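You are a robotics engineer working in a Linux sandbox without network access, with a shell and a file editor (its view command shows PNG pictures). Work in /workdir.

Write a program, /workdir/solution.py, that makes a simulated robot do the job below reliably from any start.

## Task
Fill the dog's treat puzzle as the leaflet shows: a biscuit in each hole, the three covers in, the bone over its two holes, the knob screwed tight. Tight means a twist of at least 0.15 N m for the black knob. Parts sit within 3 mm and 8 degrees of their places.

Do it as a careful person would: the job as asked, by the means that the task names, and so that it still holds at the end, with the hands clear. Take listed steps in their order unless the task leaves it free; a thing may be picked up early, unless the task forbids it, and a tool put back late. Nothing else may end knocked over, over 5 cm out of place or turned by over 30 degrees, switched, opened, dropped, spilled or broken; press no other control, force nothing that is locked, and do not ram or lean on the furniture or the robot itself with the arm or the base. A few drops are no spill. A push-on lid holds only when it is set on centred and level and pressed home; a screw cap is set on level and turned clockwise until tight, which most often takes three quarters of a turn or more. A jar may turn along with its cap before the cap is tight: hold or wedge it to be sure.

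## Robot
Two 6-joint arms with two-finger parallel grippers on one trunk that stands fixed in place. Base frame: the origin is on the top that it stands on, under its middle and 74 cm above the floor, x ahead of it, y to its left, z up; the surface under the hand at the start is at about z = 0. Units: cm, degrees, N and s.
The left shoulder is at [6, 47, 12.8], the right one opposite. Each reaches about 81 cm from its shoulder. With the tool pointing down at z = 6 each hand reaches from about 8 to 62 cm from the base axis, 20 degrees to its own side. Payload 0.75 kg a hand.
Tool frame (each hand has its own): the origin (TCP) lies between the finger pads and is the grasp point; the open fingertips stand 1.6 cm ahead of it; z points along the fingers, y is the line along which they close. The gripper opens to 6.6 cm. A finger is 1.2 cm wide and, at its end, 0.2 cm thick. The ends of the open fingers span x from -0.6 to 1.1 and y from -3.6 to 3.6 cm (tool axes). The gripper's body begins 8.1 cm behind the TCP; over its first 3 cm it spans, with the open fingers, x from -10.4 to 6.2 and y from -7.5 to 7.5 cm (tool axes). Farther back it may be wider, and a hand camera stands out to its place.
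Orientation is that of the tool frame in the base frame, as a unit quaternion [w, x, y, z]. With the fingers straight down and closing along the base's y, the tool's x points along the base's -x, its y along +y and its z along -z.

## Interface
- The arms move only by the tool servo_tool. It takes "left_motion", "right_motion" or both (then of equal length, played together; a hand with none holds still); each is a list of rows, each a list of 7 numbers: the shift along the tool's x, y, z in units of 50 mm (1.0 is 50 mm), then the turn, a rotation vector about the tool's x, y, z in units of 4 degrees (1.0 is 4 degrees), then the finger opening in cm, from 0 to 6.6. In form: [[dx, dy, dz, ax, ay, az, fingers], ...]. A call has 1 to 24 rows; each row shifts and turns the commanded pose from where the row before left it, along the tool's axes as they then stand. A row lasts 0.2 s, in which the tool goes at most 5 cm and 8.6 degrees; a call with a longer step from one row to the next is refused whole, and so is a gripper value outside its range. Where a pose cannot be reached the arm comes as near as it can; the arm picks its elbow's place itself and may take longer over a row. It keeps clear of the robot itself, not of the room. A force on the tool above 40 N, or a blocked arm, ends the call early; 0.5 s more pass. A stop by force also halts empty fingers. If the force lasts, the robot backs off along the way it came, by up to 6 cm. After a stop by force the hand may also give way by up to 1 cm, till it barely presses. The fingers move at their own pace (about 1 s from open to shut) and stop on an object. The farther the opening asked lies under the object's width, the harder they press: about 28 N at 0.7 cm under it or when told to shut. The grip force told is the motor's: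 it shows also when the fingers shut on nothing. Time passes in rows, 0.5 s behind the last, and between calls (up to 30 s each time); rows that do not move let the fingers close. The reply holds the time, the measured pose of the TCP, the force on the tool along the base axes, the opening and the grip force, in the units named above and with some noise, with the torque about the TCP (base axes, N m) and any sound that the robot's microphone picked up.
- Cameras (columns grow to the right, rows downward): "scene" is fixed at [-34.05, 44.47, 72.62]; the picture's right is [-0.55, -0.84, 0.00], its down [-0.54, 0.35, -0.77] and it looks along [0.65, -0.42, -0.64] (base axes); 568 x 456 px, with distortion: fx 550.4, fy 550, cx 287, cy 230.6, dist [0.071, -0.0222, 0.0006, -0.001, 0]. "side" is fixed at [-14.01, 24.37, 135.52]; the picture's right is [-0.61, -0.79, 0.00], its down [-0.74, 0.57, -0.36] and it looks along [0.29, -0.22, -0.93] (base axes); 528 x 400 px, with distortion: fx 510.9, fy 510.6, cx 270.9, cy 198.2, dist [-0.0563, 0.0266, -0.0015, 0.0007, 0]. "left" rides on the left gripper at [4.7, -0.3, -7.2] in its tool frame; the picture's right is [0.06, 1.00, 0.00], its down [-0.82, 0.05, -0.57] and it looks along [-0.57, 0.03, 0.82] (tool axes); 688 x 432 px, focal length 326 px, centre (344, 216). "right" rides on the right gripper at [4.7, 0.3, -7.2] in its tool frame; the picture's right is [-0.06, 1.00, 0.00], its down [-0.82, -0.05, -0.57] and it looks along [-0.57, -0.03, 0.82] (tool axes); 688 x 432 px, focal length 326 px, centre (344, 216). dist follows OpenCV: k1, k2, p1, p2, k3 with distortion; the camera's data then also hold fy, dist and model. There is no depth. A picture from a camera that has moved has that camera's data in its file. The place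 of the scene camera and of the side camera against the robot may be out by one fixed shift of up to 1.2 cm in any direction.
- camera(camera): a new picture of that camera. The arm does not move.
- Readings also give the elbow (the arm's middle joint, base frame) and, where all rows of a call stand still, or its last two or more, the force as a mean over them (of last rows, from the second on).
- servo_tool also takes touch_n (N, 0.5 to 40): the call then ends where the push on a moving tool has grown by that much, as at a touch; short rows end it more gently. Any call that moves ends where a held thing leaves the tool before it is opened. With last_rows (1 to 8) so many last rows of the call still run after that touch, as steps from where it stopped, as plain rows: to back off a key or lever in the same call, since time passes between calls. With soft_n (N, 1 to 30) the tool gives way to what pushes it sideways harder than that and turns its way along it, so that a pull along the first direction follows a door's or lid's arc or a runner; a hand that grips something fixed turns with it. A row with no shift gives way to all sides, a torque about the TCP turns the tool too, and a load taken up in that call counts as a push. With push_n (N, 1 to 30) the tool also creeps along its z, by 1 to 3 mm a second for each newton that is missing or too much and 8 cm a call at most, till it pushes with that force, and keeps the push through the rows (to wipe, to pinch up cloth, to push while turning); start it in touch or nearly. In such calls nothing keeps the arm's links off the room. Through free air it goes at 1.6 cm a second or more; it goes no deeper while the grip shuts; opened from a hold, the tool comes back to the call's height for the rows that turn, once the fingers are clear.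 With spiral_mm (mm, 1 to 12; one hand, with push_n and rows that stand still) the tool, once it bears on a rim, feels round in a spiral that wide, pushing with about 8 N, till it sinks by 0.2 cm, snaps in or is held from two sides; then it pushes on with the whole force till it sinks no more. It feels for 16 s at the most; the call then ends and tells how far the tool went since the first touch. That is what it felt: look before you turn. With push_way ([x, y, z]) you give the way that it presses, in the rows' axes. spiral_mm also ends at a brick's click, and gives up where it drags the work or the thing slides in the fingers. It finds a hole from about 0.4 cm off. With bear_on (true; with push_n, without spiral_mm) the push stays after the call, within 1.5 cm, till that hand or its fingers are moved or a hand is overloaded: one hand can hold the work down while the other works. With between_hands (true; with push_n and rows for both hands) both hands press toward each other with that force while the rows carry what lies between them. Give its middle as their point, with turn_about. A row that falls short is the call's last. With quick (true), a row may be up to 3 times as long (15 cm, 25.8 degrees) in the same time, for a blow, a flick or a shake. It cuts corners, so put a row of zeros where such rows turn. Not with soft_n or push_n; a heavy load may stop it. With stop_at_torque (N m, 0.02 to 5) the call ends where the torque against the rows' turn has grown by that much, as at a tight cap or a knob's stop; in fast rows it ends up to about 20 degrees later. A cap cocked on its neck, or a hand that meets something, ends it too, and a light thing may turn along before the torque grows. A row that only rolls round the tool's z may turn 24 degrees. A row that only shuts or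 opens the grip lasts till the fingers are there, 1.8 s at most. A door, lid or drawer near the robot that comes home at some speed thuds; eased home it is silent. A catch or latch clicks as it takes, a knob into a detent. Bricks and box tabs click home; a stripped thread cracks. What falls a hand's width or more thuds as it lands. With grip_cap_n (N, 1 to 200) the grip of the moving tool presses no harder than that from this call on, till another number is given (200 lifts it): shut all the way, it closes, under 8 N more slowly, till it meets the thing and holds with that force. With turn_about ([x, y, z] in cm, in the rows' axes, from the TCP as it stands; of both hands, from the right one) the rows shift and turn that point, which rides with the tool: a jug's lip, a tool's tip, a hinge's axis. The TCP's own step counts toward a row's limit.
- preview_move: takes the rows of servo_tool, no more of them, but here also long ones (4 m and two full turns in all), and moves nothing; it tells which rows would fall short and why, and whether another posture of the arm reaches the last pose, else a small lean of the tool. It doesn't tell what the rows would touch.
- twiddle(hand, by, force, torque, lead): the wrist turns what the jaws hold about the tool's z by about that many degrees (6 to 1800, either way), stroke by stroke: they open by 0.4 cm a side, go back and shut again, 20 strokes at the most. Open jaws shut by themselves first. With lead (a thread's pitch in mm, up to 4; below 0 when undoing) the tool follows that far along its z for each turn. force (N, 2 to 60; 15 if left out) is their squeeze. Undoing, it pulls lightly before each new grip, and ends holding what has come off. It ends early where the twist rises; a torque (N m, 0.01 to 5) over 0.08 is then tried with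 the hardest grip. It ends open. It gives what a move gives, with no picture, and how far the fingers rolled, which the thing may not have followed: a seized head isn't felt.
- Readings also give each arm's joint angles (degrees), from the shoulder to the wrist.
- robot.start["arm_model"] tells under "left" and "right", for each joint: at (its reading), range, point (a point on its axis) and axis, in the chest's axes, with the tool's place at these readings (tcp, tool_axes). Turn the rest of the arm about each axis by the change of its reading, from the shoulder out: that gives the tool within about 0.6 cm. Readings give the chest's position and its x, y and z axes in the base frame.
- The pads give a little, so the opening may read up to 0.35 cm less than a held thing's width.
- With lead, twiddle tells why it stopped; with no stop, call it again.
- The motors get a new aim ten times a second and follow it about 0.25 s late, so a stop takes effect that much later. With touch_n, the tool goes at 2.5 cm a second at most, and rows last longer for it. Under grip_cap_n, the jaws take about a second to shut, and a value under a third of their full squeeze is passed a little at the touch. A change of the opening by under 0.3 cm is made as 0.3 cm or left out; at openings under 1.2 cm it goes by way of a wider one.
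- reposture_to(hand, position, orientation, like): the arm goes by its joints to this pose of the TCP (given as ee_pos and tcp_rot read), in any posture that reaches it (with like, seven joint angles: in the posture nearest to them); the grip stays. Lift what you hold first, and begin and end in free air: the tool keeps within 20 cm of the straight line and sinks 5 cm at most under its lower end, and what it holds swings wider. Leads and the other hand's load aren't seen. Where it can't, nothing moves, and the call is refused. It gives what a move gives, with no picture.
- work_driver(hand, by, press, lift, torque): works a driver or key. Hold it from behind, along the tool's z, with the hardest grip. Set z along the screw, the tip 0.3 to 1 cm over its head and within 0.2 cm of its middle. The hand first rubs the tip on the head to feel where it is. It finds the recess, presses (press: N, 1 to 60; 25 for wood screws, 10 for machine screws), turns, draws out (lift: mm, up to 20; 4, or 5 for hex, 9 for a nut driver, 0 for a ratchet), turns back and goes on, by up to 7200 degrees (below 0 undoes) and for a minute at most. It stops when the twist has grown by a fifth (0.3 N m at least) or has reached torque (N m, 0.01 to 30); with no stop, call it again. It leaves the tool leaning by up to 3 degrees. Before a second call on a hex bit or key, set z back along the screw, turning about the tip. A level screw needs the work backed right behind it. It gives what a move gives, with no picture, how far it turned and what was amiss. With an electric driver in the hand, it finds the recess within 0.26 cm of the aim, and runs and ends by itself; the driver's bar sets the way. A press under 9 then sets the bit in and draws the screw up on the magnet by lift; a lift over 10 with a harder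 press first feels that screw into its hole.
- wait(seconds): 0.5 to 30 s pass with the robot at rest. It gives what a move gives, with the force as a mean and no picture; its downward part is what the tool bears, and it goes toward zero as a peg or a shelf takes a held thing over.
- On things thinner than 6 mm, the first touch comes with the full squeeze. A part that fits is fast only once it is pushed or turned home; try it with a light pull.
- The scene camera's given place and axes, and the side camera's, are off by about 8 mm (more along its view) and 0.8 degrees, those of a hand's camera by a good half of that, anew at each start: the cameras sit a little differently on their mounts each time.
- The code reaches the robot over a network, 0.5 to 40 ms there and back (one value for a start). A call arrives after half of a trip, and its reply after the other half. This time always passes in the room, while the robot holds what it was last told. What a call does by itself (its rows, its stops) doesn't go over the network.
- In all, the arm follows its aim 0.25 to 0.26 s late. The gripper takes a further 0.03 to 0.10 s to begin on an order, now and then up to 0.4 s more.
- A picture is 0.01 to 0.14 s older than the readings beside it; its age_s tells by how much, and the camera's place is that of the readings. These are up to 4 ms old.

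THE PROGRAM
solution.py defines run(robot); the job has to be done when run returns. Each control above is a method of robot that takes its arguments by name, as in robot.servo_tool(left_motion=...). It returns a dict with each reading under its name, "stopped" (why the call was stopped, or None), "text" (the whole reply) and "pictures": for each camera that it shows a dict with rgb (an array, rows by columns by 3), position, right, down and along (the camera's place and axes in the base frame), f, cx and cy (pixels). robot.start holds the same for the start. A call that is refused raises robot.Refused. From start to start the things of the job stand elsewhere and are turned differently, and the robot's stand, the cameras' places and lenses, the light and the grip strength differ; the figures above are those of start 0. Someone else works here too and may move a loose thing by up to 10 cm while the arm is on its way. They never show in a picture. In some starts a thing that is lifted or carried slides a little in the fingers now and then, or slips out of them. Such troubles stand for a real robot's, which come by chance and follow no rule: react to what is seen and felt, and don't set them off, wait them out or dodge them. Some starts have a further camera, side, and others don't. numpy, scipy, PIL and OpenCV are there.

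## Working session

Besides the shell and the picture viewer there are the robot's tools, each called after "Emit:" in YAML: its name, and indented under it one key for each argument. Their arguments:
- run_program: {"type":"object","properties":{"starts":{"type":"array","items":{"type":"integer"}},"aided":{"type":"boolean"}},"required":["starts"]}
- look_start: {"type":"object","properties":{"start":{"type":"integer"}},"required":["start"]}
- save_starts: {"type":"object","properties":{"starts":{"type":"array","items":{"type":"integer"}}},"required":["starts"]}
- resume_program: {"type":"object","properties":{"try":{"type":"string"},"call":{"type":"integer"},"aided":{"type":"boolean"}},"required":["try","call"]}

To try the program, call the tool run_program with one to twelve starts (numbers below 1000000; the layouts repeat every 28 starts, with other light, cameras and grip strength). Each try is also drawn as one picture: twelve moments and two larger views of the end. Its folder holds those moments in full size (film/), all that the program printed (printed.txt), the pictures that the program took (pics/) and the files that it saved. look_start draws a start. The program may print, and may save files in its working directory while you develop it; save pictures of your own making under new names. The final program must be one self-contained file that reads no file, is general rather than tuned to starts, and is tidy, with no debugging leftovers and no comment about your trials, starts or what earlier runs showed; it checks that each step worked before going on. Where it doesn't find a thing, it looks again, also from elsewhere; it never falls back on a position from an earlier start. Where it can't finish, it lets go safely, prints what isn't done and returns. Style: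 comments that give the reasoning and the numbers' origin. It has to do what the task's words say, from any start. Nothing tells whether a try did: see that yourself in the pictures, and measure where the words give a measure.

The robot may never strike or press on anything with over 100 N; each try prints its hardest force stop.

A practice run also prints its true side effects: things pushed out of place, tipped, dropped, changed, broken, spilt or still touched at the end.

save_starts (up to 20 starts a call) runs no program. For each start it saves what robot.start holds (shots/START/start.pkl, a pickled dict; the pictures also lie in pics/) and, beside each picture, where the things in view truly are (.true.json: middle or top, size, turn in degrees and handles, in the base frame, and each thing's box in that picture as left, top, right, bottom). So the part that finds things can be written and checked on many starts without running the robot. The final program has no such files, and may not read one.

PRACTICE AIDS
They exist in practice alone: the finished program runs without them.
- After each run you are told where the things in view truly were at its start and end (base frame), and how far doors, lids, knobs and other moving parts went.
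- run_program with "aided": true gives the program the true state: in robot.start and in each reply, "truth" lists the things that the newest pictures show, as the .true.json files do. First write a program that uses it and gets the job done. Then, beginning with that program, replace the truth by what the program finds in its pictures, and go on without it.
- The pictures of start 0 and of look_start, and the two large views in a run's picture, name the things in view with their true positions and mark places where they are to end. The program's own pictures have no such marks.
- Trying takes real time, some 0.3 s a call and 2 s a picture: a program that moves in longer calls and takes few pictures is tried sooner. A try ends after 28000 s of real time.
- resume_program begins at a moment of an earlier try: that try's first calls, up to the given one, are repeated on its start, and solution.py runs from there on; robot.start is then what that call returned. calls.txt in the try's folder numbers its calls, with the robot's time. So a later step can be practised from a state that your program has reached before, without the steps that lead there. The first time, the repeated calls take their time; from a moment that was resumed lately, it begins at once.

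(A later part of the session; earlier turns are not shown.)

```bash
cd /workdir/dev/src; head -c 29000 80_job.py
```

```text
# ---------------------------------------------------------------------------
# The job.
# ---------------------------------------------------------------------------

# Views of the board for calibration: distance, turn and tilt of the hand.
CALIBRATION_VIEWS = ((24, 0, 0), (22, 50, 18), (22, -50, 18), (17, -20, -12), (15, 70, 0), (13, 0, 22), (12, -65, 0))
OUTLOOKS = ((-30, 22), (-65, 5), (0, 10), (-70, 25), (-45, -10))  # yaw and tilt of the left hand

TIGHT = 0.15  # N m
ATTEMPTS = 12  # at each step, handing over and retaking included


def sits(seat, miss, least_score):
    """One picture tells the height poorly. But a cover that is caught on its rim leans by
    9 degrees, or is turned by more than the 2.6 degrees that its recess allows."""
    lean, turn = (15, 7) if seat.kind is BISCUIT else (5, 7) if seat.kind is BONE else (5, 4)
    return (miss.score > least_score and norm(miss.pose[:2, 3]) < 0.5 and miss.pose[2, 3] < 1.0
            and lean_of(miss.pose) < lean and abs(yaw_of(miss.pose)) < turn)


class Job:
    def __init__(self, robot):
        self.arms = [Arm(robot, side) for side in SHOULDER]
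        self.scene = Scene(self.arms)
        self.holder = self.held = self.hold = None  # an arm, the part in its hand, and its pose in the tool frame
        self.lost = None  # a kind of part and the place at which it left the fingers
        self.calibrations = 0
        self.calibrated = self.tight = self.inspected = False

    # ----- getting about -----

    def go(self, arm, goal, rest=0):
        load = carry(self.hold, self.held.kind.shape.corners()[::3]) if arm is self.holder else None
        points = hand_points(max(arm.opening, arm.gap), load)
        legs = plan_way(arm, goal, points, self.scene.obstacles(arm, near_margin=0.8))
        for leg in legs:
            arm.follow(leg, rest if leg is legs[-1] else 0)

    def park(self, arm):
        """Out of the other arm's way, over the hand's own end of the table."""
        goal = hand_pose(SHOULDER[arm.side] * (1, 0.94, 0) + (32, 0, 18), 0)
        if apart(arm.tool, goal) > 4:
            self.go(arm, goal)

    def travel(self, arm, goal, rest=1):
        for other in self.arms:
            if other is not arm:
                self.park(other)
        self.go(arm, goal, rest)

    def look_from(self, arm, tool):
        """A picture from a pose, or None if the arm does not get there."""
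        if arm is not self.holder:
            arm.opening = OPEN
        try:
            self.travel(arm, tool, rest=2)
        except Setback:
            if self.holder is not None:
                raise
            return None
        return arm.look()

    def look_at(self, target, distance, turn=0.0, tilt=0.0, arm=None):
        arm = arm or next(arm for arm in self.arms if arm.side == nearest_side(target))
        tool = viewpoint(arm, target, distance, self.scene.obstacles(arm, with_other_arm=False), turn, tilt)
        return None if tool is None else self.look_from(arm, tool)

    # ----- getting to know the arms and the table -----

    def calibrate(self):
        scene, calibration, shots = self.scene, Calibration(self.arms), []
        self.calibrations += 1

        def use(shot):
            if shot is None:
                return
            shots.append(shot)
            calibration.add_fingers(shot)
            view = shot.view()
            if scene.leaflet is None:
                scene.find_leaflet([view])
            fit = find_board(view, [3, 3, 2, 5, 5, 5])
            if fit is not None:
                calibration.add_board(shot, view, fit)
                scene.board = calibration.solve()

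        for arm in self.arms:
            self.park(arm)
        for arm in self.arms[::1 if self.calibrations % 2 else -1]:
            # First a look across the table from well back, for the leaflet and the board.
            sign = np.sign(SHOULDER[arm.side][1])
            for yaw, tilt in OUTLOOKS:
                use(self.look_from(arm, hand_pose((26, 20 * sign, 26), yaw * sign, tilt)))
                if calibration.boards and scene.leaflet is not None:
                    break
            if not calibration.boards:
                raise Setback("the board is not to be seen")
            for distance, turn, tilt in CALIBRATION_VIEWS:
                use(self.look_at(scene.board[:3, 3], distance, turn, tilt, arm))
            arm.fingers(2.5)
            calibration.add_fingers(arm.look())
        scene.board = calibration.solve()
        if not calibration.is_sound() and self.calibrations < 3:
            raise Setback("the pictures of the board do not agree")
        self.calibrated, scene.doubt = True, 0.0
        views = [shot.view() for shot in shots]
        scene.find_leaflet(views)
        for shot, view in zip(shots, views):
            scene.survey(view, shot.arm)

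    def see_board(self, arm):
        """Finds the board again after it was not where it was expected."""
        for distance, turn in ((22, 0), (30, 45), (30, -45)):
            shot = self.look_at(self.scene.board[:3, 3], distance, turn, arm=arm)
            if shot is not None and self.scene.track_board(self.without_load(shot)):
                return
        raise Setback("the board is not to be seen")

    def search(self, kind, near, rounds=3):
        """Looks over the table, from near outwards, until one more part of the kind shows.
        The first round looks for parts that stand as they should, unless one is known to have fallen."""
        scene = self.scene
        known = scene.count(kind)
        for number, turn in enumerate((0, 60, -60)[:rounds]):
            if number:
                scene.unseen[:] = True
            examined = []
            while scene.unseen.any():
                spots = scene.spots[scene.unseen]
                first = spots[np.argmin(norm(spots[:, :2] - near[:2], axis=1))]
                scene.unseen &= norm(scene.spots - first, axis=1) > 5
                shot = self.look_at(spots[norm(spots - first, axis=1) < 16].mean(0), 26, turn)
                if shot is None:
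                    continue
                view = shot.view()
                scene.track_board(view)
                scene.survey(view, shot.arm)
                for place in scene.suspects(view, shot.arm, kind) if number or kind in scene.fallen else ():
                    if scene.count(kind) == known and all(norm(place - old) > 2 for old in examined):
                        examined.append(place)
                        self.examine(kind, place, turn)
                if scene.count(kind) > known:
                    return True
        return False

    def examine(self, kind, place, turn):
        """A close look at what may be a fallen part, which may even have fallen into a seat."""
        scene, shot = self.scene, self.look_at(place, 12, turn)
        if shot is None:
            return
        view = shot.view()
        scene.track_board(view)
        for seat in scene.seats:
            near = norm((scene.board @ seat.local)[:2, 3] - place[:2]) < 3
            if seat.kind is kind and near and not seat.filled and sits(seat, scene.seat_miss(view, seat), 0.6):
                seat.filled = True
                scene.fallen.discard(kind)
                return
        for patch in scene.suspects(view, shot.arm, kind):
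            found = locate_fallen(view, kind, patch) if norm((patch - place)[:2]) < 2 + kind.radius else None
            if found is not None:
                scene.enter(kind, found)
                scene.fallen.discard(kind)
                return

    def lose(self, kind, place):
        self.lost = kind, place
        self.scene.fallen.add(kind)

    # ----- taking a part -----

    def sight(self, arm, thing, radius):
        """Measures a part's place afresh. Raises a setback if it has gone or been moved."""
        scene, view = self.scene, arm.look().view()
        found = locate(view, thing.kind, thing.pose, radius, any_yaw=radius > 1)
        if found is None:
            scene.loose.remove(thing)
            scene.distrust(thing.pose[:3, 3], 16)
            if lean_of(thing.pose) > 1 or scene.on_board(thing.pose[:3, 3]):
                self.lose(thing.kind, thing.pose[:3, 3])
        if found is None or radius > 1:
            scene.survey(view, arm)
        if found is None:
            raise Setback(f"the {thing.kind.name} is not where it was")
        scene.enter(thing.kind, found)

    def take(self, arm, thing, grip):
        kind, scene = thing.kind, self.scene
        arm.opening = OPEN
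        self.travel(arm, hover(arm, thing.pose @ grip, CARRY_HEIGHT + 1 - kind.tips, along_fingers=True))
        self.sight(arm, thing, 2.0)
        opening = kind.width + 2 * SIDE_ROOM
        if strain(arm, thing.pose @ grip, 1.5, hand_points(opening), scene.obstacles(arm, but=thing), 0) == np.inf:
            raise Setback(f"there is no room to grip the {kind.name} this way")
        arm.opening = opening
        above = carry(thing.pose, kind.shape.corners())[:, 2].max() - carry(thing.pose @ grip, PAD)[2]
        arm.straight(hover(arm, thing.pose @ grip, above + 1.9, along_fingers=True), rest=1)
        self.sight(arm, thing, 0.8)
        pads, up = carry(thing.pose @ grip, PAD), way_up(arm, thing.pose @ grip)
        arm.settle(pads + 0.5 * up, 0.15, 0.3, PAD, tries=2)
        if not arm.settle(pads, 0.08, 0.1, PAD) and norm(pads - carry(arm.tool, PAD)) > 0.25:
            raise Setback(f"the fingers did not get round the {kind.name}")
        arm.fingers(0, kind.squeeze)
        self.holder, self.held, self.hold = arm, thing, inv(arm.tool) @ thing.pose
        scene.loose.remove(thing)
        self.check_grip()
        arm.shift_to(arm.tool[:3, 3] + 1.4 * up)
        arm.straight(hover(arm, arm.tool, max(CARRY_HEIGHT - 0.7 - kind.lowest(thing.pose), 3)))
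        self.check_grip()

    def gripping(self):
        """The pads give by up to 0.35 cm."""
        return -0.55 < self.holder.gap - self.held.kind.width < 0.25

    def check_grip(self):
        if not self.gripping():
            raise Setback(f"the {self.held.kind.name} is not in the fingers")

    # ----- setting it down -----

    def without_load(self, shot):
        view = shot.view()
        return view if self.held is None else view.hiding(self.held.kind.shape.corners_at(shot.tool() @ self.hold), 6)

    def measure_hold(self, shot):
        """Finds how the part now sits in the fingers. It may slide and pivot between the pads,
        but they keep its axis in the plane midway between them."""
        kind, tool, view = self.held.kind, shot.tool(), shot.view()
        gripped = carry(self.hold, (kind.tips + 0.4) * UP)
        square = rot_from_vector(np.degrees(np.cross(self.hold[:3, 2], self.hold[:3, 2] * (1, 0, 1))))
        hold = moved(pivoted(self.hold, square, gripped), (0, -gripped[1], 0))
        spread = [0.5, 0.04, 0.5, 0.7, 6, 6 if kind in RECESSES and kind.period else 1.5]

        def slid(angle, across, out):
            return tool @ moved(pivoted(hold, rot_y(angle), gripped), (across, 0, out))

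        def merit(fit):
            """Of two fits that are about as good, the one that has pivoted less is the likelier."""
            return fit.count * fit.score * (1 - 0.01 * min(norm(step_between(tool @ hold, fit.pose)[3:]), 10))

        # The two edges of a bevel are easily taken for each other, so the fit is begun many times.
        starts = itertools.product((0, 8, -8), (0, 0.15, -0.15, 0.3, -0.3), (0, 0.3, -0.3))
        fits = [fit_shape(view, kind.shape, tool @ hold, spread, slid(*start), (4, 2, 2), tool[:3, :3]) for start in starts]
        if max(fits, key=merit).score < 0.7:
            poses = [slid(angle, 0, out) for angle in range(-60, 61, 12) for out in (0, 0.5)]
            for start in match_poses(view, kind.shape, poses, 1.2)[:8]:
                aside = carry(inv(tool) @ start, (kind.tips + 0.4) * UP)[1]
                fits.append(fit_shape(view, kind.shape, moved(start, -aside * tool[:3, 1]), spread, axes=tool[:3, :3]))
        best = max(fits, key=merit)
        if best.score < 0.5:
            return False
        self.hold = inv(tool) @ best.pose
        return True

    def look_with_load(self, arm):
        """Measures the held part and the board in one picture. False if the board was not found."""
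        shot = arm.look()
        self.check_grip()
        if not self.measure_hold(shot):
            raise Setback(f"the {self.held.kind.name} cannot be made out in the fingers")
        return self.scene.track_board(self.without_load(shot))

    def over_seat(self, seat, turn, height):
        return self.scene.board @ upright(*seat.local[:2, 3], height, turn)

    def line_up(self, arm, seat, turn):
        """Brings the part to just over its seat, level and turned to fit."""
        wanted = functools.partial(self.over_seat, seat, turn)
        for _ in range(4):
            goal = wanted(0)
            above = hover(arm, goal @ inv(self.hold), CARRY_HEIGHT + 0.5 - BOARD_TOP)
            self.travel(arm, above, rest=2)
            if not self.look_with_load(arm):  # the board has been moved, or the part hides too much of it
                self.see_board(arm)
                self.travel(arm, above)
            if apart(goal, wanted(0)) < 1.0:
                break
        else:
            raise Setback("the board keeps moving")
        height = max(seat.rim, 0) + 0.7
        arm.straight(wanted(height + 0.6) @ inv(self.hold))
        for _ in range(5):
            arm.settle(wanted(height)[:3, 3], 0.1, 0.2, self.hold[:3, 3], tries=3)
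            self.look_with_load(arm)
            miss = step_between(wanted(height), arm.tool @ self.hold)
            if norm(miss[3:5]) > 1.5 or (abs(miss[5]) > 1.0 and seat.kind.period):
                arm.straight(wanted(height + 0.4) @ inv(self.hold))
            elif norm(miss[:2]) < 0.25:
                return
        raise Setback(f"the {seat.kind.name} could not be lined up")

    def lower(self, arm, place, circles=()):
        """Takes the part straight down to a place. False if it stays caught on something.

        Friction in the joints reads as up to 5 N on the way down, and the arm gives 1.4 N for
        each mm, so short steps keep a touch under the 8 N at which a cover pivots in the fingers.
        A part that is caught is led round circles, and slides in when it is pushed the right way.
        From 0.45 cm down its seat guides it, and to steer against that would shove the board.
        """
        point, circles, limit = self.hold[:3, 3], list(circles), max(6.5, arm.force[2] + 2.5)
        guided = carry(arm.tool, point)[2] - 0.45
        for _ in range(30):
            at, caught = carry(arm.tool, point), arm.force[2] > limit
            short = (place - at) * (UP if at[2] < guided else 1)
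            if short[2] > (-0.3 if caught else -0.15):
                return True
            if caught and not circles:
                break
            goal = arm.tool[:3, 3] + (*short[:2], -0.05 if caught else max(short[2], -0.35))
            arm.shift_to(*(goal + at_height(circle(circles.pop(0), count=8), 0) if caught else ()), goal)
        return False

    def way_in(self, seat):
        """Pairs of heights: the part is centred exactly at the first and then lowered to the second."""
        if seat.kind is BISCUIT:  # the fingertips stay out of the hole, so it drops the rest of the way
            tips = carry(inv(self.hold), np.vstack(both_fingers(FINGER_HULL, BISCUIT.width)))[:, 2].min()
            return [(seat.rim + 0.2, seat.rim - tips + 0.25)]
        if seat.kind is BONE:  # the stud widens into a sleeve 1.5 cm over the board
            return [(seat.rim + 0.2, seat.rim - 0.6), (1.7, -0.05)]
        return [(seat.rim + 0.2, (THREAD_START if seat.kind is KNOB else seat.local[2, 3]) - 0.05)]

    def insert(self, arm, seat, turn):
        wanted = functools.partial(self.over_seat, seat, turn)
        for over, down in self.way_in(seat):
            arm.settle(wanted(over)[:3, 3], 0.1 if seat.kind is BISCUIT else 0.06, 0.12, self.hold[:3, 3], tries=8)
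            if not self.lower(arm, wanted(down)[:3, 3], circles=(0.2, 0.3, 0.45)):
                return False
        return True

    def release(self):
        self.holder = self.held = self.hold = None

    def withdraw(self, arm):
        """Up off a part, and on to where it shows above the open fingers."""
        place = way_out(arm, 2.5)
        if place is not None:
            arm.shift_to(place)
        arm.opening = OPEN
        arm.straight(hover(arm, arm.tool, 5 if place is None else 2.5, along_fingers=True), rest=2)

    def put_in(self, arm, seat, turn):
        kind, scene = seat.kind, self.scene
        for _ in range(3):
            self.line_up(arm, seat, turn)
            if self.insert(arm, seat, turn):
                break
            arm.settle(self.over_seat(seat, turn, max(seat.rim, 0) + 1.0)[:3, 3], 0.5, 0.4, self.hold[:3, 3], tries=3)
        else:
            raise Setback(f"the {seat.name} does not go in")
        self.check_grip()
        placed = arm.tool @ self.hold
        self.release()
        self.lose(kind, placed[:3, 3])  # until it has been seen to sit
        if kind is KNOB:  # a quarter turn starts the thread
            self.stroke(arm, placed, arm.tool, 100, stop_at_torque=TIGHT)
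        opening = kind.width + (0.5 if kind is BISCUIT else 1.0)
        arm.fingers(opening)
        if kind is BISCUIT and arm.gap < opening - 0.2:  # spread inside the hole, they would lift the board
            arm.fingers(kind.width)
            arm.shift_to(arm.tool[:3, 3] + 0.4 * UP)
            arm.fingers(opening)
        self.withdraw(arm)
        if not self.check_seat(arm.look().view(), seat):
            raise Setback(f"the {seat.name} does not sit right")
        self.lost = None
        scene.fallen.discard(kind)

    def check_seat(self, view, seat):
        seat.filled = True  # the board is looked for with the part on it
        self.scene.track_board(view)
        seat.filled = sits(seat, self.scene.seat_miss(view, seat), 0.5 if seat.kind is BISCUIT else 0.35)
        return seat.filled

    def put_down(self, arm, goal):
        scene, kind = self.scene, self.held.kind
        self.travel(arm, hover(arm, goal @ inv(self.hold), CARRY_HEIGHT + 0.5), rest=2)
        shot = arm.look()
        self.check_grip()
        known = self.measure_hold(shot)
        view = self.without_load(shot)
        scene.track_board(view)
        scene.survey(view, arm)
        if scene.obstacles(arm, near_margin=0.3).room(carry(goal, kind.shape.corners())) < 0:
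            raise Setback(f"the place for the {kind.name} is not free")
        arm.straight(moved(goal, (1.2 if known else 2.5) * UP) @ inv(self.hold))
        self.lower(arm, goal[:3, 3] - 0.05 * UP)
        placed = arm.tool @ self.hold
        self.release()
        self.lose(kind, placed[:3, 3])  # until it has been seen to stand
        arm.fingers(kind.width + 1.0)
        self.withdraw(arm)
        found = locate(arm.look().view(), kind, levelled(goal), 1.0) if known and lean_of(goal) < 20 else None
        if found is not None:
            scene.enter(kind, found)
            self.lost = None
            scene.fallen.discard(kind)

    def set_aside(self, arm):
        """Puts the held part on the table, to take it afresh."""
        scene, thing = self.scene, self.held
        thing.pose = arm.tool @ self.hold
        seat = next(seat for seat in scene.seats if seat.kind is thing.kind and not seat.filled)
        obstacles = scene.obstacles(arm, with_other_arm=False)
        move = plan_stopover(scene, thing, seat, lambda spot: plan_release(arm, thing.kind, self.hold, spot, obstacles), 20)
        if move.cost == np.inf:
            raise Setback(f"there is no place to put the {thing.kind.name} down")
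        self.put_down(arm, move.goal)

    def fill(self, seat):
        """One move of a part towards the seat."""
        scene, kind = self.scene, seat.kind
        if not any(thing.kind is kind for thing in scene.loose):
            if not self.search(kind, scene.board[:3, 3]):
                raise Stuck(f"no {kind.name} is to be seen")
            return
        thing, move, direct = plan_fetch(scene, seat)
        if move.cost == np.inf:  # what is known may be out of date
            scene.loose.remove(thing)
            self.lose(kind, thing.pose[:3, 3])
            raise Setback(f"no arm can bring the {kind.name} to its place")
        place = thing.pose
        try:
            self.take(move.arm, thing, move.grip)
            if move.goal is None:
                self.set_aside(move.arm)
                return
            place = move.goal @ upright(0, 0, 0, move.turn)
            if direct:
                self.put_in(move.arm, seat, move.turn)
            else:
                self.put_down(move.arm, place)
        except Setback:
            if thing in scene.loose or (thing is self.held and self.gripping()):  # not for want of the part
                move.arm.shunned.append(place @ move.grip)
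            raise

    # ----- the knob -----

    def stroke(self, arm, knob, start, angle, step=7.5, **options):
        """Turns the hand on clockwise, along the thread through the pose start. False at a torque stop."""
        about = upright(*knob[:3, 3])
        hand = inv(about) @ start
        turns = np.linspace(0, angle, int(np.ceil(angle / step)) + 1)[1:] - yaw_of(arm.tool @ inv(start))
        tools = [about @ upright(0, 0, -PITCH * turn / 360, -turn) @ hand for turn in turns]
        tools = list(itertools.takewhile(lambda tool: arm.joints_for(moved(tool, 0.5 * UP)) is not None, tools))
        return not tools or arm.follow(tools, learn=False, **options)

    def sight_knob(self, arm, knob, radius):
        found = locate(arm.look().view(), KNOB, knob, radius)
        if found is None:
            self.scene.seats[-1].filled = False
            self.lose(KNOB, knob[:3, 3])
            raise Setback("the knob is not where it was")
        return upright(*found[:3, 3])

    def wind_back(self, arm, knob, yaw, tilt):
        """Takes the open hand to the start of a stroke. Returns the knob as seen from there."""
        now = polar(arm.side, arm.tool)[3] + heading(arm.side, knob[:3, 3])
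        arm.shift_to(arm.tool[:3, 3] + 0.3 * UP)
        arm.follow([moved(knob_grip(turned, tilt), knob[:3, 3] + 0.4 * UP)
                    for turned in np.linspace(now, yaw, int(abs(yaw - now) / 7.5) + 2)], rest=1)
        return self.sight_knob(arm, knob, 0.4)

    def twist(self, arm, knob, steps, enough=np.inf):
        """Turns on in short steps until the wrist reads enough; returns the mean of the last readings."""
        start, torques = arm.tool, []
        while len(torques) < steps and (len(torques) < 3 or np.mean(torques[-3:]) < enough):
            self.stroke(arm, knob, start, 5, step=2.5)
            torques.append(arm.torque[2])
        return np.mean(torques[-3:])

    def tighten(self):
        """Screws the knob down stroke by stroke, and then twists it until the wrist shows it to be tight."""
        scene, opening = self.scene, KNOB.width + 2 * SIDE_ROOM
        knob = scene.board @ upright(*STUD, (THREAD_START + BONE.height) / 2)
        strokes = {arm: plan_stroke(arm, knob, scene.obstacles(arm, KNOB, with_other_arm=False)) for arm in self.arms}
        arm = max(self.arms, key=lambda arm: strokes[arm][0] - 4 * strokes[arm][2] - apart(arm.tool, knob))
        length, yaw, tilt = strokes[arm]
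        if length < 30:
            raise Setback("there is no room to turn the knob")
        arm.opening = opening
        self.travel(arm, hover(arm, moved(knob_grip(yaw, tilt), knob[:3, 3]), 4, along_fingers=True), rest=2)
        knob = self.sight_knob(arm, knob, 1.0)
        arm.straight(moved(knob_grip(yaw, tilt), knob[:3, 3] + 0.5 * UP), length=1.0)
        is_down, waist = False, (KNOB.tips + 0.4) * UP
        for _ in range(60):  # it takes 6 turns, and a stroke is 40 to 320 degrees
            knob = self.wind_back(arm, knob, yaw, tilt)
            idle = self.twist(arm, knob, 3) if is_down else 0.0  # the wrist's own friction, about 0.1 N m
            arm.settle(carry(knob, waist), 0.1, 0.15, carry(inv(knob_grip(yaw, tilt)), waist), tries=6)
            arm.fingers(0, KNOB.squeeze)
            if arm.gap < KNOB.width - 0.55:
                raise Setback("the knob is not in the fingers")
            if is_down:
                # A stop by torque lets the hand spring back, so the last twist is made without one.
                # Twice the twist that is asked for covers the readings' scatter; the pads slip at about 0.4 N m.
                self.tight = self.twist(arm, knob, 10, idle + 2 * TIGHT) > idle + 1.4 * TIGHT
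                is_down = False
            elif self.stroke(arm, knob, arm.tool, length, stop_at_torque=TIGHT):
                knob = moved(knob, -PITCH * length / 360 * UP)
            else:
                is_down = True
            arm.fingers(opening)
            if self.tight:
                break
        self.withdraw(arm)
        if not self.tight or knob[2, 3] > scene.board[2, 3] + BONE.height + 0.3:
            self.tight = False
            raise Setback("the knob does not come down tight on the bone")

    # ----- the steps -----

    def inspect(self):
        """A last look at the covers and the bone, from a second side where one seems amiss."""
        scene = self.scene
        doubtful = [seat for seat in scene.seats if seat.kind not in (BISCUIT, KNOB)]
        for turn in (0, 50, -50):
            shot = self.look_at(scene.board[:3, 3], 18, turn) if doubtful else None
            if shot is not None and scene.track_board(view := shot.view()):
                doubtful = [seat for seat in doubtful if not sits(seat, scene.seat_miss(view, seat), 0.35)]
        for seat in doubtful:
            seat.filled = False
            if seat.kind is BONE:
                raise Stuck("the bone has turned under the knob")
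            self.lose(seat.kind, (scene.board @ seat.local)[:3, 3])
        self.inspected = not doubtful

    def free_hands(self):
        """Sets a held part down, or notes where it was lost, and takes low hands up."""
        if self.holder is not None:
            arm, kind = self.holder, self.held.kind
            arm.play([], 6, learn=False)  # empty fingers need a second to shut
            if self.gripping():
                if kind.lowest(arm.tool @ self.hold) < CARRY_HEIGHT - 1.5 and (place := way_out(arm, 3)) is not None:
                    arm.shift_to(place)
                self.set_aside(arm)
            else:
                self.lose(kind, arm.tool[:3, 3])
                self.release()
        for arm in self.arms:
            if arm.opening == 0:
                arm.fingers(min(arm.gap + 1.0, OPEN))
            if arm.opening < OPEN and arm.tool[2, 3] < CARRY_HEIGHT + 3:
                self.withdraw(arm)

    def find_lost(self):
        """A fallen part is looked for at once, as it may lie in the way."""
        kind, place = self.lost
        self.scene.distrust(place, 25)
        self.search(kind, place, rounds=1)
        self.lost = None

    def steps_left(self):
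        """What is still to do, as (name, action), in order."""
        steps = [] if self.calibrated else [("finding the board", self.calibrate)]
        steps += [(seat.name, functools.partial(self.fill, seat)) for seat in self.scene.seats if not seat.filled]
        steps += [] if self.tight else [("screwing the knob tight", self.tighten)]
        return steps + ([] if self.inspected else [("the last check", self.inspect)])

    def work(self):
        attempts = collections.Counter()
        while steps := self.steps_left():
            name, action = steps[0]
            attempts[name] += 1
            for arm in self.arms if attempts[name] == 1 else ():
                arm.shunned.clear()
            if attempts[name] > ATTEMPTS:
                raise Stuck(f"{ATTEMPTS} attempts did not do it")
            try:
                self.free_hands()
                if self.lost is not None:
                    self.find_lost()
                else:
                    action()
            except Setback as setback:
                print(f"{name}: {setback}")

    def finish(self):
        for action in [self.free_hands] * 3 + [functools.partial(self.park, arm) for arm in self.arms]:
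            try:
                action()
            except Setback as setback:
                print(f"clearing the hands: {setback}")


def run(robot):
    job = Job(robot)
    try:
        job.work()
        print("Done: all parts sit in their places and the knob is tight.")
    except Stuck as reason:
        print(f"Giving up, as {reason}. Not done: {', '.join(name for name, _ in job.steps_left())}.")
    finally:
        job.finish()
```

```bash
cd /workdir/dev/src; tail -c +29001 80_job.py
```

```text
(no output)
```

Emit:
run_program:
  starts: [89,90,93,95,96,97,99,101,102,103,105,106]
  aided: false

```text
start 89: the program ran to its end; ended at 685 s after 431 calls; force stops 0; side effects: none; picture: runs/027_start89/film.png
truly, at the start (base frame, cm): treat puzzle board middle [28.8, 1.7, 3.2], turned -92.0 degrees; round dog biscuit middle [10.4, 18.6, 0.8], turned 162.0 degrees; round dog biscuit middle [45.8, 8.3, 0.8], turned -141.0 degrees; round dog biscuit middle [24.4, 31.7, 0.8], turned -36.0 degrees; round dog biscuit middle [27.9, 20.9, 0.8], turned -161.0 degrees; round dog biscuit middle [19.8, 35.1, 0.8], turned -170.0 degrees; round cover middle [10.3, -27.2, 1.7], turned -102.0 degrees; square cover middle [43.4, -7.5, 1.7], turned 106.0 degrees; triangle cover middle [39.1, -35.7, 1.7], turned -42.0 degrees; wooden bone middle [41.1, 30.4, 0.8], turned -41.0 degrees; black knob middle [39.7, -21.4, 1.1], turned 164.0 degrees; leaflet middle [62.8, -0.7, 13.3], turned -92.0 degrees
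truly, at the end (base frame, cm): treat puzzle board middle [28.7, 1.6, 3.2], turned -93.0 degrees; round dog biscuit middle [23.6, -7.3, 1.8], turned 166.0 degrees; round dog biscuit middle [33.5, -3.3, 1.8], turned -164.0 degrees; round dog biscuit middle [24.5, 1.8, 1.8], turned -66.0 degrees; round dog biscuit middle [25.0, 10.9, 1.8], turned -172.0 degrees; round dog biscuit middle [34.0, 6.3, 1.8], turned -178.0 degrees; round cover middle [24.9, 10.9, 4.4], turned 125.0 degrees; square cover middle [24.5, 1.8, 4.4], turned 88.0 degrees; triangle cover middle [23.3, -6.9, 4.4], turned 27.0 degrees; wooden bone middle [33.7, 1.4, 4.3], turned -93.0 degrees; black knob middle [33.7, 1.4, 6.1], turned 174.0 degrees
Done: all parts sit in their places and the knob is tight.

start 90: the program ran to its end; ended at 712 s after 451 calls; force stops 0; side effects: none; picture: runs/027_start90/film.png
truly, at the start (base frame, cm): treat puzzle board middle [30.6, 5.3, 3.2], turned -90.0 degrees; round dog biscuit middle [20.9, 23.0, 0.8], turned -57.0 degrees; round dog biscuit middle [29.0, 41.8, 0.8], turned 65.0 degrees; round dog biscuit middle [9.0, 10.9, 0.8], turned 151.0 degrees; round dog biscuit middle [45.4, 11.2, 0.8], turned -49.0 degrees; round dog biscuit middle [14.4, 11.9, 0.8], turned -121.0 degrees; round cover middle [16.2, -5.9, 1.7], turned -3.0 degrees; square cover middle [12.5, -29.7, 1.7], turned -144.0 degrees; triangle cover middle [3.9, -18.9, 1.7], turned -75.0 degrees; wooden bone middle [42.4, 37.1, 0.8], turned -111.0 degrees; black knob middle [42.5, -16.6, 1.1], turned -118.0 degrees; leaflet middle [62.1, -3.5, 13.3], turned -81.0 degrees
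truly, at the end (base frame, cm): treat puzzle board middle [30.5, 5.4, 3.2], turned -90.0 degrees; round dog biscuit middle [26.2, 14.6, 1.8], turned -49.0 degrees; round dog biscuit middle [35.5, 0.6, 1.8], turned 20.0 degrees; round dog biscuit middle [25.7, -3.8, 1.8], turned 149.0 degrees; round dog biscuit middle [35.6, 10.1, 1.8], turned 51.0 degrees; round dog biscuit middle [26.4, 5.4, 1.8], turned -115.0 degrees; round cover middle [26.4, 14.6, 4.4], turned 17.0 degrees; square cover middle [26.4, 5.5, 4.4], turned 91.0 degrees; triangle cover middle [26.2, -3.8, 4.4], turned -91.0 degrees; wooden bone middle [35.5, 5.4, 4.3], turned 91.0 degrees; black knob middle [35.5, 5.4, 6.1], turned -117.0 degrees
biscuit under the round cover: the biscuit is not where it was
Done: all parts sit in their places and the knob is tight.

start 93: the program ran to its end; ended at 649 s after 434 calls; force stops 1, the hardest at 40 N; side effects: none; picture: runs/027_start93/film.png
truly, at the start (base frame, cm): treat puzzle board middle [32.2, 6.0, 3.2], turned -85.0 degrees; round dog biscuit middle [25.8, 29.7, 0.8], turned -10.0 degrees; round dog biscuit middle [22.9, 38.0, 0.8], turned 55.0 degrees; round dog biscuit middle [32.3, 30.0, 0.8], turned -18.0 degrees; round dog biscuit middle [46.3, -1.7, 0.8], turned -160.0 degrees; round dog biscuit middle [46.0, 32.8, 0.8], turned -2.0 degrees; round cover middle [43.1, -17.8, 1.7], turned -37.0 degrees; square cover middle [32.8, -15.8, 1.7], turned 116.0 degrees; triangle cover middle [19.2, -32.8, 1.7], turned 102.0 degrees; wooden bone middle [38.2, 31.6, 0.8], turned -89.0 degrees; black knob middle [25.5, -23.2, 1.1], turned 1.0 degrees; leaflet middle [63.0, -0.7, 13.3], turned -94.0 degrees
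truly, at the end (base frame, cm): treat puzzle board middle [32.3, 6.0, 3.2], turned -84.0 degrees; round dog biscuit middle [28.1, 5.5, 1.8], turned -31.0 degrees; round dog biscuit middle [36.9, 11.4, 1.8], turned 30.0 degrees; round dog biscuit middle [28.4, -3.7, 1.8], turned -51.0 degrees; round dog biscuit middle [37.7, 1.8, 1.8], turned -144.0 degrees; round dog biscuit middle [27.1, 14.7, 1.8], turned -47.0 degrees; round cover middle [27.2, 14.9, 4.4], turned -3.0 degrees; square cover middle [28.1, 5.6, 4.4], turned 95.0 degrees; triangle cover middle [28.3, -4.0, 4.4], turned 155.0 degrees; wooden bone middle [37.2, 6.6, 4.3], turned -84.0 degrees; black knob middle [37.3, 6.5, 6.1], turned -117.0 degrees
knob: the knob is not where it was
knob: the right arm was stopped: stopped in row 3 (right hand): the force on the tool passed its limit at 40 N (the readings are from after the stop); the commanded pose is now the measured one
Done: all parts sit in their places and the knob is tight.

start 95: the program ran to its end; ended at 16 s after 14 calls; force stops 0; side effects: none; picture: runs/027_start95/film.png
truly, at the start (base frame, cm): treat puzzle board middle [28.2, -7.4, 3.2], turned -92.0 degrees; round dog biscuit middle [48.3, 1.3, 0.8], turned 29.0 degrees; round dog biscuit middle [19.0, 11.5, 0.8], turned 13.0 degrees; round dog biscuit middle [40.2, 16.8, 0.8], turned 67.0 degrees; round dog biscuit middle [16.8, 33.9, 0.8], turned 170.0 degrees; round dog biscuit middle [35.1, 16.7, 0.8], turned -129.0 degrees; round cover middle [44.9, -22.7, 1.7], turned -147.0 degrees; square cover middle [7.2, -15.8, 1.7], turned 133.0 degrees; triangle cover middle [25.8, -44.7, 1.7], turned 65.0 degrees; wooden bone middle [36.8, 29.2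, 0.8], turned 10.0 degrees; black knob middle [33.3, -31.3, 1.1], turned 11.0 degrees; leaflet middle [62.4, -8.3, 13.3], turned -89.0 degrees
truly, at the end (base frame, cm): treat puzzle board middle [28.2, -7.4, 3.2], turned -92.0 degrees; round dog biscuit middle [48.3, 1.3, 0.8], turned 29.0 degrees; round dog biscuit middle [19.0, 11.5, 0.8], turned 13.0 degrees; round dog biscuit middle [40.2, 16.8, 0.8], turned 67.0 degrees; round dog biscuit middle [16.8, 33.9, 0.8], turned 170.0 degrees; round dog biscuit middle [35.1, 16.7, 0.8], turned -129.0 degrees; round cover middle [44.9, -22.7, 1.7], turned -147.0 degrees; square cover middle [7.2, -15.8, 1.7], turned 133.0 degrees; triangle cover middle [25.8, -44.7, 1.7], turned 65.0 degrees; wooden bone middle [36.8, 29.2, 0.8], turned 10.0 degrees; black knob middle [33.3, -31.3, 1.1], turned 11.0 degrees; leaflet middle [62.4, -8.3, 13.3], turned -89.0 degrees
finding the board: the left arm was stopped: stopped in row 18 (left hand): the arm was blocked; the commanded pose is now the measured one
finding the board: the left arm was stopped: out of reach
finding the board: the left arm was stopped: out of reach
finding the board: the left arm was stopped: out of reach
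finding the board: the left arm was stopped: out of reach
finding the board: the left arm was stopped: out of reach
finding the board: the left arm was stopped: out of reach
finding the board: the left arm was stopped: out of reach
finding the board: the left arm was stopped: out of reach
finding the board: the left arm was stopped: out of reach
finding the board: the left arm was stopped: out of reach
finding the board: the left arm was stopped: out of reach
Giving up, as 12 attempts did not do it. Not done: finding the board, biscuit under the round cover, biscuit under the square cover, biscuit under the triangle cover, first biscuit under the bone, second biscuit under the bone, round cover, square cover, triangle cover, bone, knob, screwing the knob tight, the last check.
clearing the hands: the left arm was stopped: out of reach

start 96: the program ran to its end; ended at 739 s after 468 calls; force stops 0; side effects: none; picture: runs/027_start96/film.png
truly, at the start (base frame, cm): treat puzzle board middle [34.9, 6.6, 3.2], turned -96.0 degrees; round dog biscuit middle [8.1, 14.2, 0.8], turned -141.0 degrees; round dog biscuit middle [13.7, 19.1, 0.8], turned -125.0 degrees; round dog biscuit middle [35.6, 29.9, 0.8], turned 30.0 degrees; round dog biscuit middle [27.0, 26.8, 0.8], turned -63.0 degrees; round dog biscuit middle [10.3, 33.3, 0.8], turned -178.0 degrees; round cover middle [6.5, -10.3, 1.7], turned -77.0 degrees; square cover middle [34.2, -31.0, 1.7], turned 89.0 degrees; triangle cover middle [16.3, -6.9, 1.7], turned -92.0 degrees; wooden bone middle [39.0, 50.8, 0.8], turned 73.0 degrees; black knob middle [45.5, -25.4, 1.1], turned 55.0 degrees; leaflet middle [59.0, 6.3, 13.3], turned -88.0 degrees
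truly, at the end (base frame, cm): treat puzzle board middle [30.2, 2.8, 3.2], turned -95.0 degrees; round dog biscuit middle [24.7, -5.9, 1.8], turned -144.0 degrees; round dog biscuit middle [35.6, 7.2, 1.8], turned -110.0 degrees; round dog biscuit middle [26.8, 12.3, 1.8], turned -68.0 degrees; round dog biscuit middle [34.8, -2.3, 1.8], turned -36.0 degrees; round cover middle [26.8, 12.3, 4.4], turned -62.0 degrees; square cover middle [26.0, 3.1, 4.4], turned 85.0 degrees; triangle cover middle [25.1, -6.0, 4.4], turned -95.0 degrees; wooden bone middle [35.2, 2.4, 4.3], turned -95.0 degrees; black knob middle [35.2, 2.4, 6.1], turned 60.0 degrees; leaflet middle [59.0, 6.3, 13.3], turned -88.0 degrees
Done: all parts sit in their places and the knob is tight.

start 97: the program ran to its end; ended at 2022 s after 1568 calls; force stops 1, the hardest at 46 N; side effects: none; picture: runs/027_start97/film.png
truly, at the start (base frame, cm): treat puzzle board middle [25.3, -4.1, 3.2], turned -177.0 degrees; round dog biscuit middle [7.7, 26.3, 0.8], turned 157.0 degrees; round dog biscuit middle [40.6, 23.8, 0.8], turned 131.0 degrees; round dog biscuit middle [19.6, 24.5, 0.8], turned -153.0 degrees; round dog biscuit middle [37.7, 13.2, 0.8], turned -49.0 degrees; round dog biscuit middle [43.4, 14.2, 0.8], turned -39.0 degrees; round cover middle [40.8, -46.9, 1.7], turned 134.0 degrees; square cover middle [32.2, -21.4, 1.7], turned 70.0 degrees; triangle cover middle [28.5, -34.4, 1.7], turned -50.0 degrees; wooden bone middle [30.8, 31.5, 0.8], turned -178.0 degrees; black knob middle [13.2, -27.7, 1.1], turned 159.0 degrees; leaflet middle [58.4, -11.5, 13.3], turned -83.0 degrees
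truly, at the end (base frame, cm): treat puzzle board middle [24.6, -4.9, 3.2], turned -178.0 degrees; round dog biscuit middle [20.1, -9.9, 1.8], turned -61.0 degrees; round dog biscuit middle [15.3, -0.3, 1.8], turned 91.0 degrees; round dog biscuit middle [29.7, -9.7, 1.8], turned -164.0 degrees; round dog biscuit middle [33.6, -0.1, 1.8], turned -58.0 degrees; round dog biscuit middle [24.5, -0.7, 1.8], turned -125.0 degrees; round cover middle [33.7, -0.3, 4.4], turned -164.0 degrees; square cover middle [24.5, -0.6, 4.4], turned -88.0 degrees; triangle cover middle [15.3, -0.7, 4.4], turned -178.0 degrees; wooden bone middle [25.5, -11.5, 6.1], turned 177.0 degrees; black knob middle [13.2, -27.7, 1.1], turned 159.0 degrees; leaflet middle [58.4, -11.5, 13.3], turned -83.0 degrees
finding the board: the pictures of the board do not agree
finding the board: the board is not to be seen
first biscuit under the bone: the biscuit is not where it was
second biscuit under the bone: the biscuit is not where it was
second biscuit under the bone: the biscuit is not where it was
round cover: the round cover does not go in
round cover: the round cover does not go in
round cover: the round cover does not go in
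square cover: the square cover does not go in
square cover: the square cover does not go in
square cover: the square cover does not go in
square cover: the square cover does not go in
square cover: the square cover does not sit right
triangle cover: the triangle cover does not go in
bone: the right arm was stopped: stopped in row 1 (right hand): the force on the tool passed its limit at 46 N (the readings are from after the stop); the commanded pose is now the measured one
bone: the bone cannot be made out in the fingers
bone: the bone does not sit right
bone: no arm can bring the bone to its place
bone: no arm can bring the bone to its place
bone: no arm can bring the bone to its place
Giving up, as 12 attempts did not do it. Not done: bone, knob, screwing the knob tight, the last check.

start 99: the program ran to its end; ended at 719 s after 442 calls; force stops 0; side effects: none; picture: runs/027_start99/film.png
truly, at the start (base frame, cm): treat puzzle board middle [23.3, 6.0, 3.2], turned -174.0 degrees; round dog biscuit middle [18.0, 23.1, 0.8], turned -31.0 degrees; round dog biscuit middle [18.3, 42.2, 0.8], turned -2.0 degrees; round dog biscuit middle [14.4, 36.7, 0.8], turned -82.0 degrees; round dog biscuit middle [34.7, 44.4, 0.8], turned 33.0 degrees; round dog biscuit middle [43.6, 27.7, 0.8], turned 66.0 degrees; round cover middle [46.2, -29.2, 1.7], turned 26.0 degrees; square cover middle [34.2, -30.7, 1.7], turned 39.0 degrees; triangle cover middle [33.1, -15.5, 1.7], turned 138.0 degrees; wooden bone middle [36.3, 26.8, 0.8], turned -86.0 degrees; black knob middle [18.3, -27.4, 1.1], turned 50.0 degrees; leaflet middle [63.3, 6.5, 13.3], turned -84.0 degrees
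truly, at the end (base frame, cm): treat puzzle board middle [23.2, 5.9, 3.2], turned -175.0 degrees; round dog biscuit middle [32.1, 10.9, 1.8], turned -23.0 degrees; round dog biscuit middle [18.9, 0.5, 1.8], turned -52.0 degrees; round dog biscuit middle [28.4, 1.4, 1.8], turned -115.0 degrees; round dog biscuit middle [13.6, 9.8, 1.8], turned -41.0 degrees; round dog biscuit middle [22.9, 10.1, 1.8], turned 14.0 degrees; round cover middle [32.0, 10.8, 4.4], turned 71.0 degrees; square cover middle [22.8, 10.0, 4.4], turned 95.0 degrees; triangle cover middle [13.7, 9.3, 4.4], turned -175.0 degrees; wooden bone middle [23.6, 0.9, 4.3], turned 5.0 degrees; black knob middle [23.7, 0.9, 6.1], turned 42.0 degrees
first biscuit under the bone: the biscuit is not where it was
second biscuit under the bone: the biscuit is not where it was
Done: all parts sit in their places and the knob is tight.

start 101: the program ran to its end; ended at 834 s after 527 calls; force stops 0; side effects: none; picture: runs/027_start101/film.png
truly, at the start (base frame, cm): treat puzzle board middle [28.3, 5.4, 3.2], turned 1.0 degrees; round dog biscuit middle [51.5, 34.0, 0.8], turned -86.0 degrees; round dog biscuit middle [9.0, 24.0, 0.8], turned -180.0 degrees; round dog biscuit middle [44.0, 31.0, 0.8], turned 50.0 degrees; round dog biscuit middle [20.3, 28.4, 0.8], turned 98.0 degrees; round dog biscuit middle [39.4, 39.5, 0.8], turned 165.0 degrees; round cover middle [35.7, -19.3, 1.7], turned -77.0 degrees; square cover middle [33.2, -38.4, 1.7], turned -54.0 degrees; triangle cover middle [17.8, -18.8, 1.7], turned 114.0 degrees; wooden bone middle [35.9, 27.6, 0.8], turned -100.0 degrees; black knob middle [49.9, -30.7, 1.1], turned 32.0 degrees; leaflet middle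 [58.6, 2.8, 13.3], turned -99.0 degrees
truly, at the end (base frame, cm): treat puzzle board middle [28.2, 5.4, 3.2], turned 2.0 degrees; round dog biscuit middle [37.5, 0.9, 1.8], turned -144.0 degrees; round dog biscuit middle [32.9, 10.5, 1.8], turned -149.0 degrees; round dog biscuit middle [28.2, 1.3, 1.8], turned 3.0 degrees; round dog biscuit middle [23.3, 10.2, 1.8], turned 82.0 degrees; round dog biscuit middle [19.1, 1.0, 1.8], turned 95.0 degrees; round cover middle [19.2, 0.9, 4.4], turned -47.0 degrees; square cover middle [28.4, 1.3, 4.4], turned 1.0 degrees; triangle cover middle [37.1, 0.5, 4.4], turned 122.0 degrees; wooden bone middle [28.1, 10.4, 4.3], turned 2.0 degrees; black knob middle [28.1, 10.4, 6.1], turned 60.0 degrees
Done: all parts sit in their places and the knob is tight.

start 102: the program ran to its end; ended at 712 s after 463 calls; force stops 0; side effects: none; picture: runs/027_start102/film.png
truly, at the start (base frame, cm): treat puzzle board middle [31.5, 2.3, 3.2], turned -82.0 degrees; round dog biscuit middle [39.7, 25.6, 0.8], turned -111.0 degrees; round dog biscuit middle [19.1, 29.6, 0.8], turned 138.0 degrees; round dog biscuit middle [46.0, 39.1, 0.8], turned 36.0 degrees; round dog biscuit middle [40.7, 30.6, 0.8], turned -5.0 degrees; round dog biscuit middle [34.9, 38.3, 0.8], turned -101.0 degrees; round cover middle [25.4, -22.8, 1.7], turned 62.0 degrees; square cover middle [7.8, -26.5, 1.7], turned 122.0 degrees; triangle cover middle [12.6, -1.3, 1.7], turned 15.0 degrees; wooden bone middle [2.9, 23.2, 0.8], turned 137.0 degrees; black knob middle [29.4, -31.8, 1.1], turned 134.0 degrees; leaflet middle [61.3, 2.9, 13.3], turned -99.0 degrees
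truly, at the end (base frame, cm): treat puzzle board middle [31.5, 2.3, 3.2], turned -82.0 degrees; round dog biscuit middle [26.0, 10.8, 1.8], turned -142.0 degrees; round dog biscuit middle [35.7, 7.8, 1.8], turned 139.0 degrees; round dog biscuit middle [37.0, -1.9, 1.8], turned -5.0 degrees; round dog biscuit middle [27.3, 1.8, 1.8], turned -50.0 degrees; round dog biscuit middle [27.9, -7.4, 1.8], turned -153.0 degrees; round cover middle [26.0, 10.8, 4.4], turned 80.0 degrees; square cover middle [27.4, 1.7, 4.4], turned -171.0 degrees; triangle cover middle [27.7, -7.1, 4.4], turned 38.0 degrees; wooden bone middle [36.5, 3.0, 4.3], turned 98.0 degrees; black knob middle [36.4, 3.0, 6.1], turned 142.0 degrees
Done: all parts sit in their places and the knob is tight.

start 103: the program ran to its end; ended at 727 s after 455 calls; force stops 0; side effects: none; picture: runs/027_start103/film.png
truly, at the start (base frame, cm): treat puzzle board middle [19.4, -4.4, 3.2], turned -105.0 degrees; round dog biscuit middle [23.1, 29.6, 0.8], turned 175.0 degrees; round dog biscuit middle [37.4, 47.2, 0.8], turned 99.0 degrees; round dog biscuit middle [19.7, 22.9, 0.8], turned 36.0 degrees; round dog biscuit middle [7.8, 17.8, 0.8], turned 148.0 degrees; round dog biscuit middle [20.2, 16.0, 0.8], turned -90.0 degrees; round cover middle [24.8, -27.3, 1.7], turned -140.0 degrees; square cover middle [35.3, -28.4, 1.7], turned 109.0 degrees; triangle cover middle [20.6, -36.1, 1.7], turned -108.0 degrees; wooden bone middle [36.1, 24.5, 0.8], turned -42.0 degrees; black knob middle [43.3, -19.2, 1.1], turned 47.0 degrees; leaflet middle [63.1, 15.1, 13.3], turned -91.0 degrees
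truly, at the end (base frame, cm): treat puzzle board middle [19.4, -4.5, 3.2], turned -106.0 degrees; round dog biscuit middle [17.8, 5.5, 1.8], turned 134.0 degrees; round dog biscuit middle [22.9, -10.3, 2.1], turned 22.0 degrees; round dog biscuit middle [15.4, -3.3, 1.8], turned 21.0 degrees; round dog biscuit middle [12.3, -11.9, 1.8], turned 151.0 degrees; round dog biscuit middle [25.7, -1.3, 1.8], turned -99.0 degrees; round cover middle [17.9, 5.6, 4.4], turned -107.0 degrees; square cover middle [15.3, -3.4, 4.4], turned 164.0 degrees; triangle cover middle [12.8, -12.1, 4.4], turned -105.0 degrees; wooden bone middle [24.2, -5.8, 4.3], turned -105.0 degrees; black knob middle [24.2, -5.9, 6.1], turned 60.0 degrees; leaflet middle [63.1, 15.1, 13.3], turned -91.0 degrees
biscuit under the round cover: the biscuit is not where it was
second biscuit under the bone: the second biscuit under the bone does not sit right
Done: all parts sit in their places and the knob is tight.

start 105: the program ran to its end; ended at 738 s after 472 calls; force stops 0; side effects: none; picture: runs/027_start105/film.png
truly, at the start (base frame, cm): treat puzzle board middle [22.3, -5.2, 3.2], turned 169.0 degrees; round dog biscuit middle [35.1, 11.2, 0.8], turned 110.0 degrees; round dog biscuit middle [41.9, 8.1, 0.8], turned -100.0 degrees; round dog biscuit middle [22.4, 13.3, 0.8], turned -109.0 degrees; round dog biscuit middle [41.3, 35.3, 0.8], turned -58.0 degrees; round dog biscuit middle [18.3, 32.6, 0.8], turned 140.0 degrees; round cover middle [28.9, -31.3, 1.7], turned 122.0 degrees; square cover middle [42.4, -36.4, 1.7], turned -146.0 degrees; triangle cover middle [25.3, -47.8, 1.7], turned 71.0 degrees; wooden bone middle [33.2, 23.9, 0.8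], turned 39.0 degrees; black knob middle [12.6, -21.3, 1.1], turned 149.0 degrees; leaflet middle [59.1, -10.1, 13.3], turned -91.0 degrees
truly, at the end (base frame, cm): treat puzzle board middle [22.3, -5.3, 3.2], turned 169.0 degrees; round dog biscuit middle [32.1, -2.8, 1.8], turned 100.0 degrees; round dog biscuit middle [23.1, -1.3, 1.8], turned -105.0 degrees; round dog biscuit middle [14.2, 1.2, 1.8], turned -131.0 degrees; round dog biscuit middle [16.6, -9.5, 1.8], turned -113.0 degrees; round dog biscuit middle [26.0, -11.0, 1.8], turned 141.0 degrees; round cover middle [32.1, -2.9, 4.4], turned 154.0 degrees; square cover middle [23.2, -1.1, 4.4], turned -101.0 degrees; triangle cover middle [14.1, 0.7, 4.4], turned 168.0 degrees; wooden bone middle [21.3, -10.1, 4.3], turned -11.0 degrees; black knob middle [21.3, -10.2, 6.1], turned 127.0 degrees; leaflet middle [59.1, -10.1, 13.3], turned -91.0 degrees
Done: all parts sit in their places and the knob is tight.

start 106: the program ran to its end; ended at 670 s after 436 calls; force stops 0; side effects: none; picture: runs/027_start106/film.png
truly, at the start (base frame, cm): treat puzzle board middle [29.0, 0.2, 3.2], turned 179.0 degrees; round dog biscuit middle [9.2, 33.4, 0.8], turned -105.0 degrees; round dog biscuit middle [47.4, 22.8, 0.8], turned -96.0 degrees; round dog biscuit middle [34.2, 19.8, 0.8], turned 74.0 degrees; round dog biscuit middle [21.7, 22.1, 0.8], turned 147.0 degrees; round dog biscuit middle [27.7, 25.5, 0.8], turned 91.0 degrees; round cover middle [39.2, -18.5, 1.7], turned 157.0 degrees; square cover middle [21.7, -19.0, 1.7], turned -53.0 degrees; triangle cover middle [20.2, -35.1, 1.7], turned 19.0 degrees; wooden bone middle [33.9, 40.8, 0.8], turned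 -48.0 degrees; black knob middle [12.7, -21.1, 1.1], turned -83.0 degrees; leaflet middle [62.4, 10.9, 13.3], turned -91.0 degrees
truly, at the end (base frame, cm): treat puzzle board middle [29.0, 0.2, 3.2], turned 179.0 degrees; round dog biscuit middle [24.3, -4.7, 1.8], turned -23.0 degrees; round dog biscuit middle [33.6, -4.9, 1.8], turned -161.0 degrees; round dog biscuit middle [38.3, 4.4, 1.8], turned 62.0 degrees; round dog biscuit middle [19.9, 5.0, 1.8], turned 121.0 degrees; round dog biscuit middle [29.1, 4.5, 1.8], turned 63.0 degrees; round cover middle [38.3, 4.2, 4.4], turned 175.0 degrees; square cover middle [29.0, 4.3, 4.4], turned -92.0 degrees; triangle cover middle [19.5, 5.3, 4.4], turned 59.0 degrees; wooden bone middle [28.9, -4.8, 4.3], turned -2.0 degrees; black knob middle [28.9, -4.8, 6.1], turned -116.0 degrees; leaflet middle [62.4, 10.9, 13.3], turned -91.0 degrees
Done: all parts sit in their places and the knob is tight.
```

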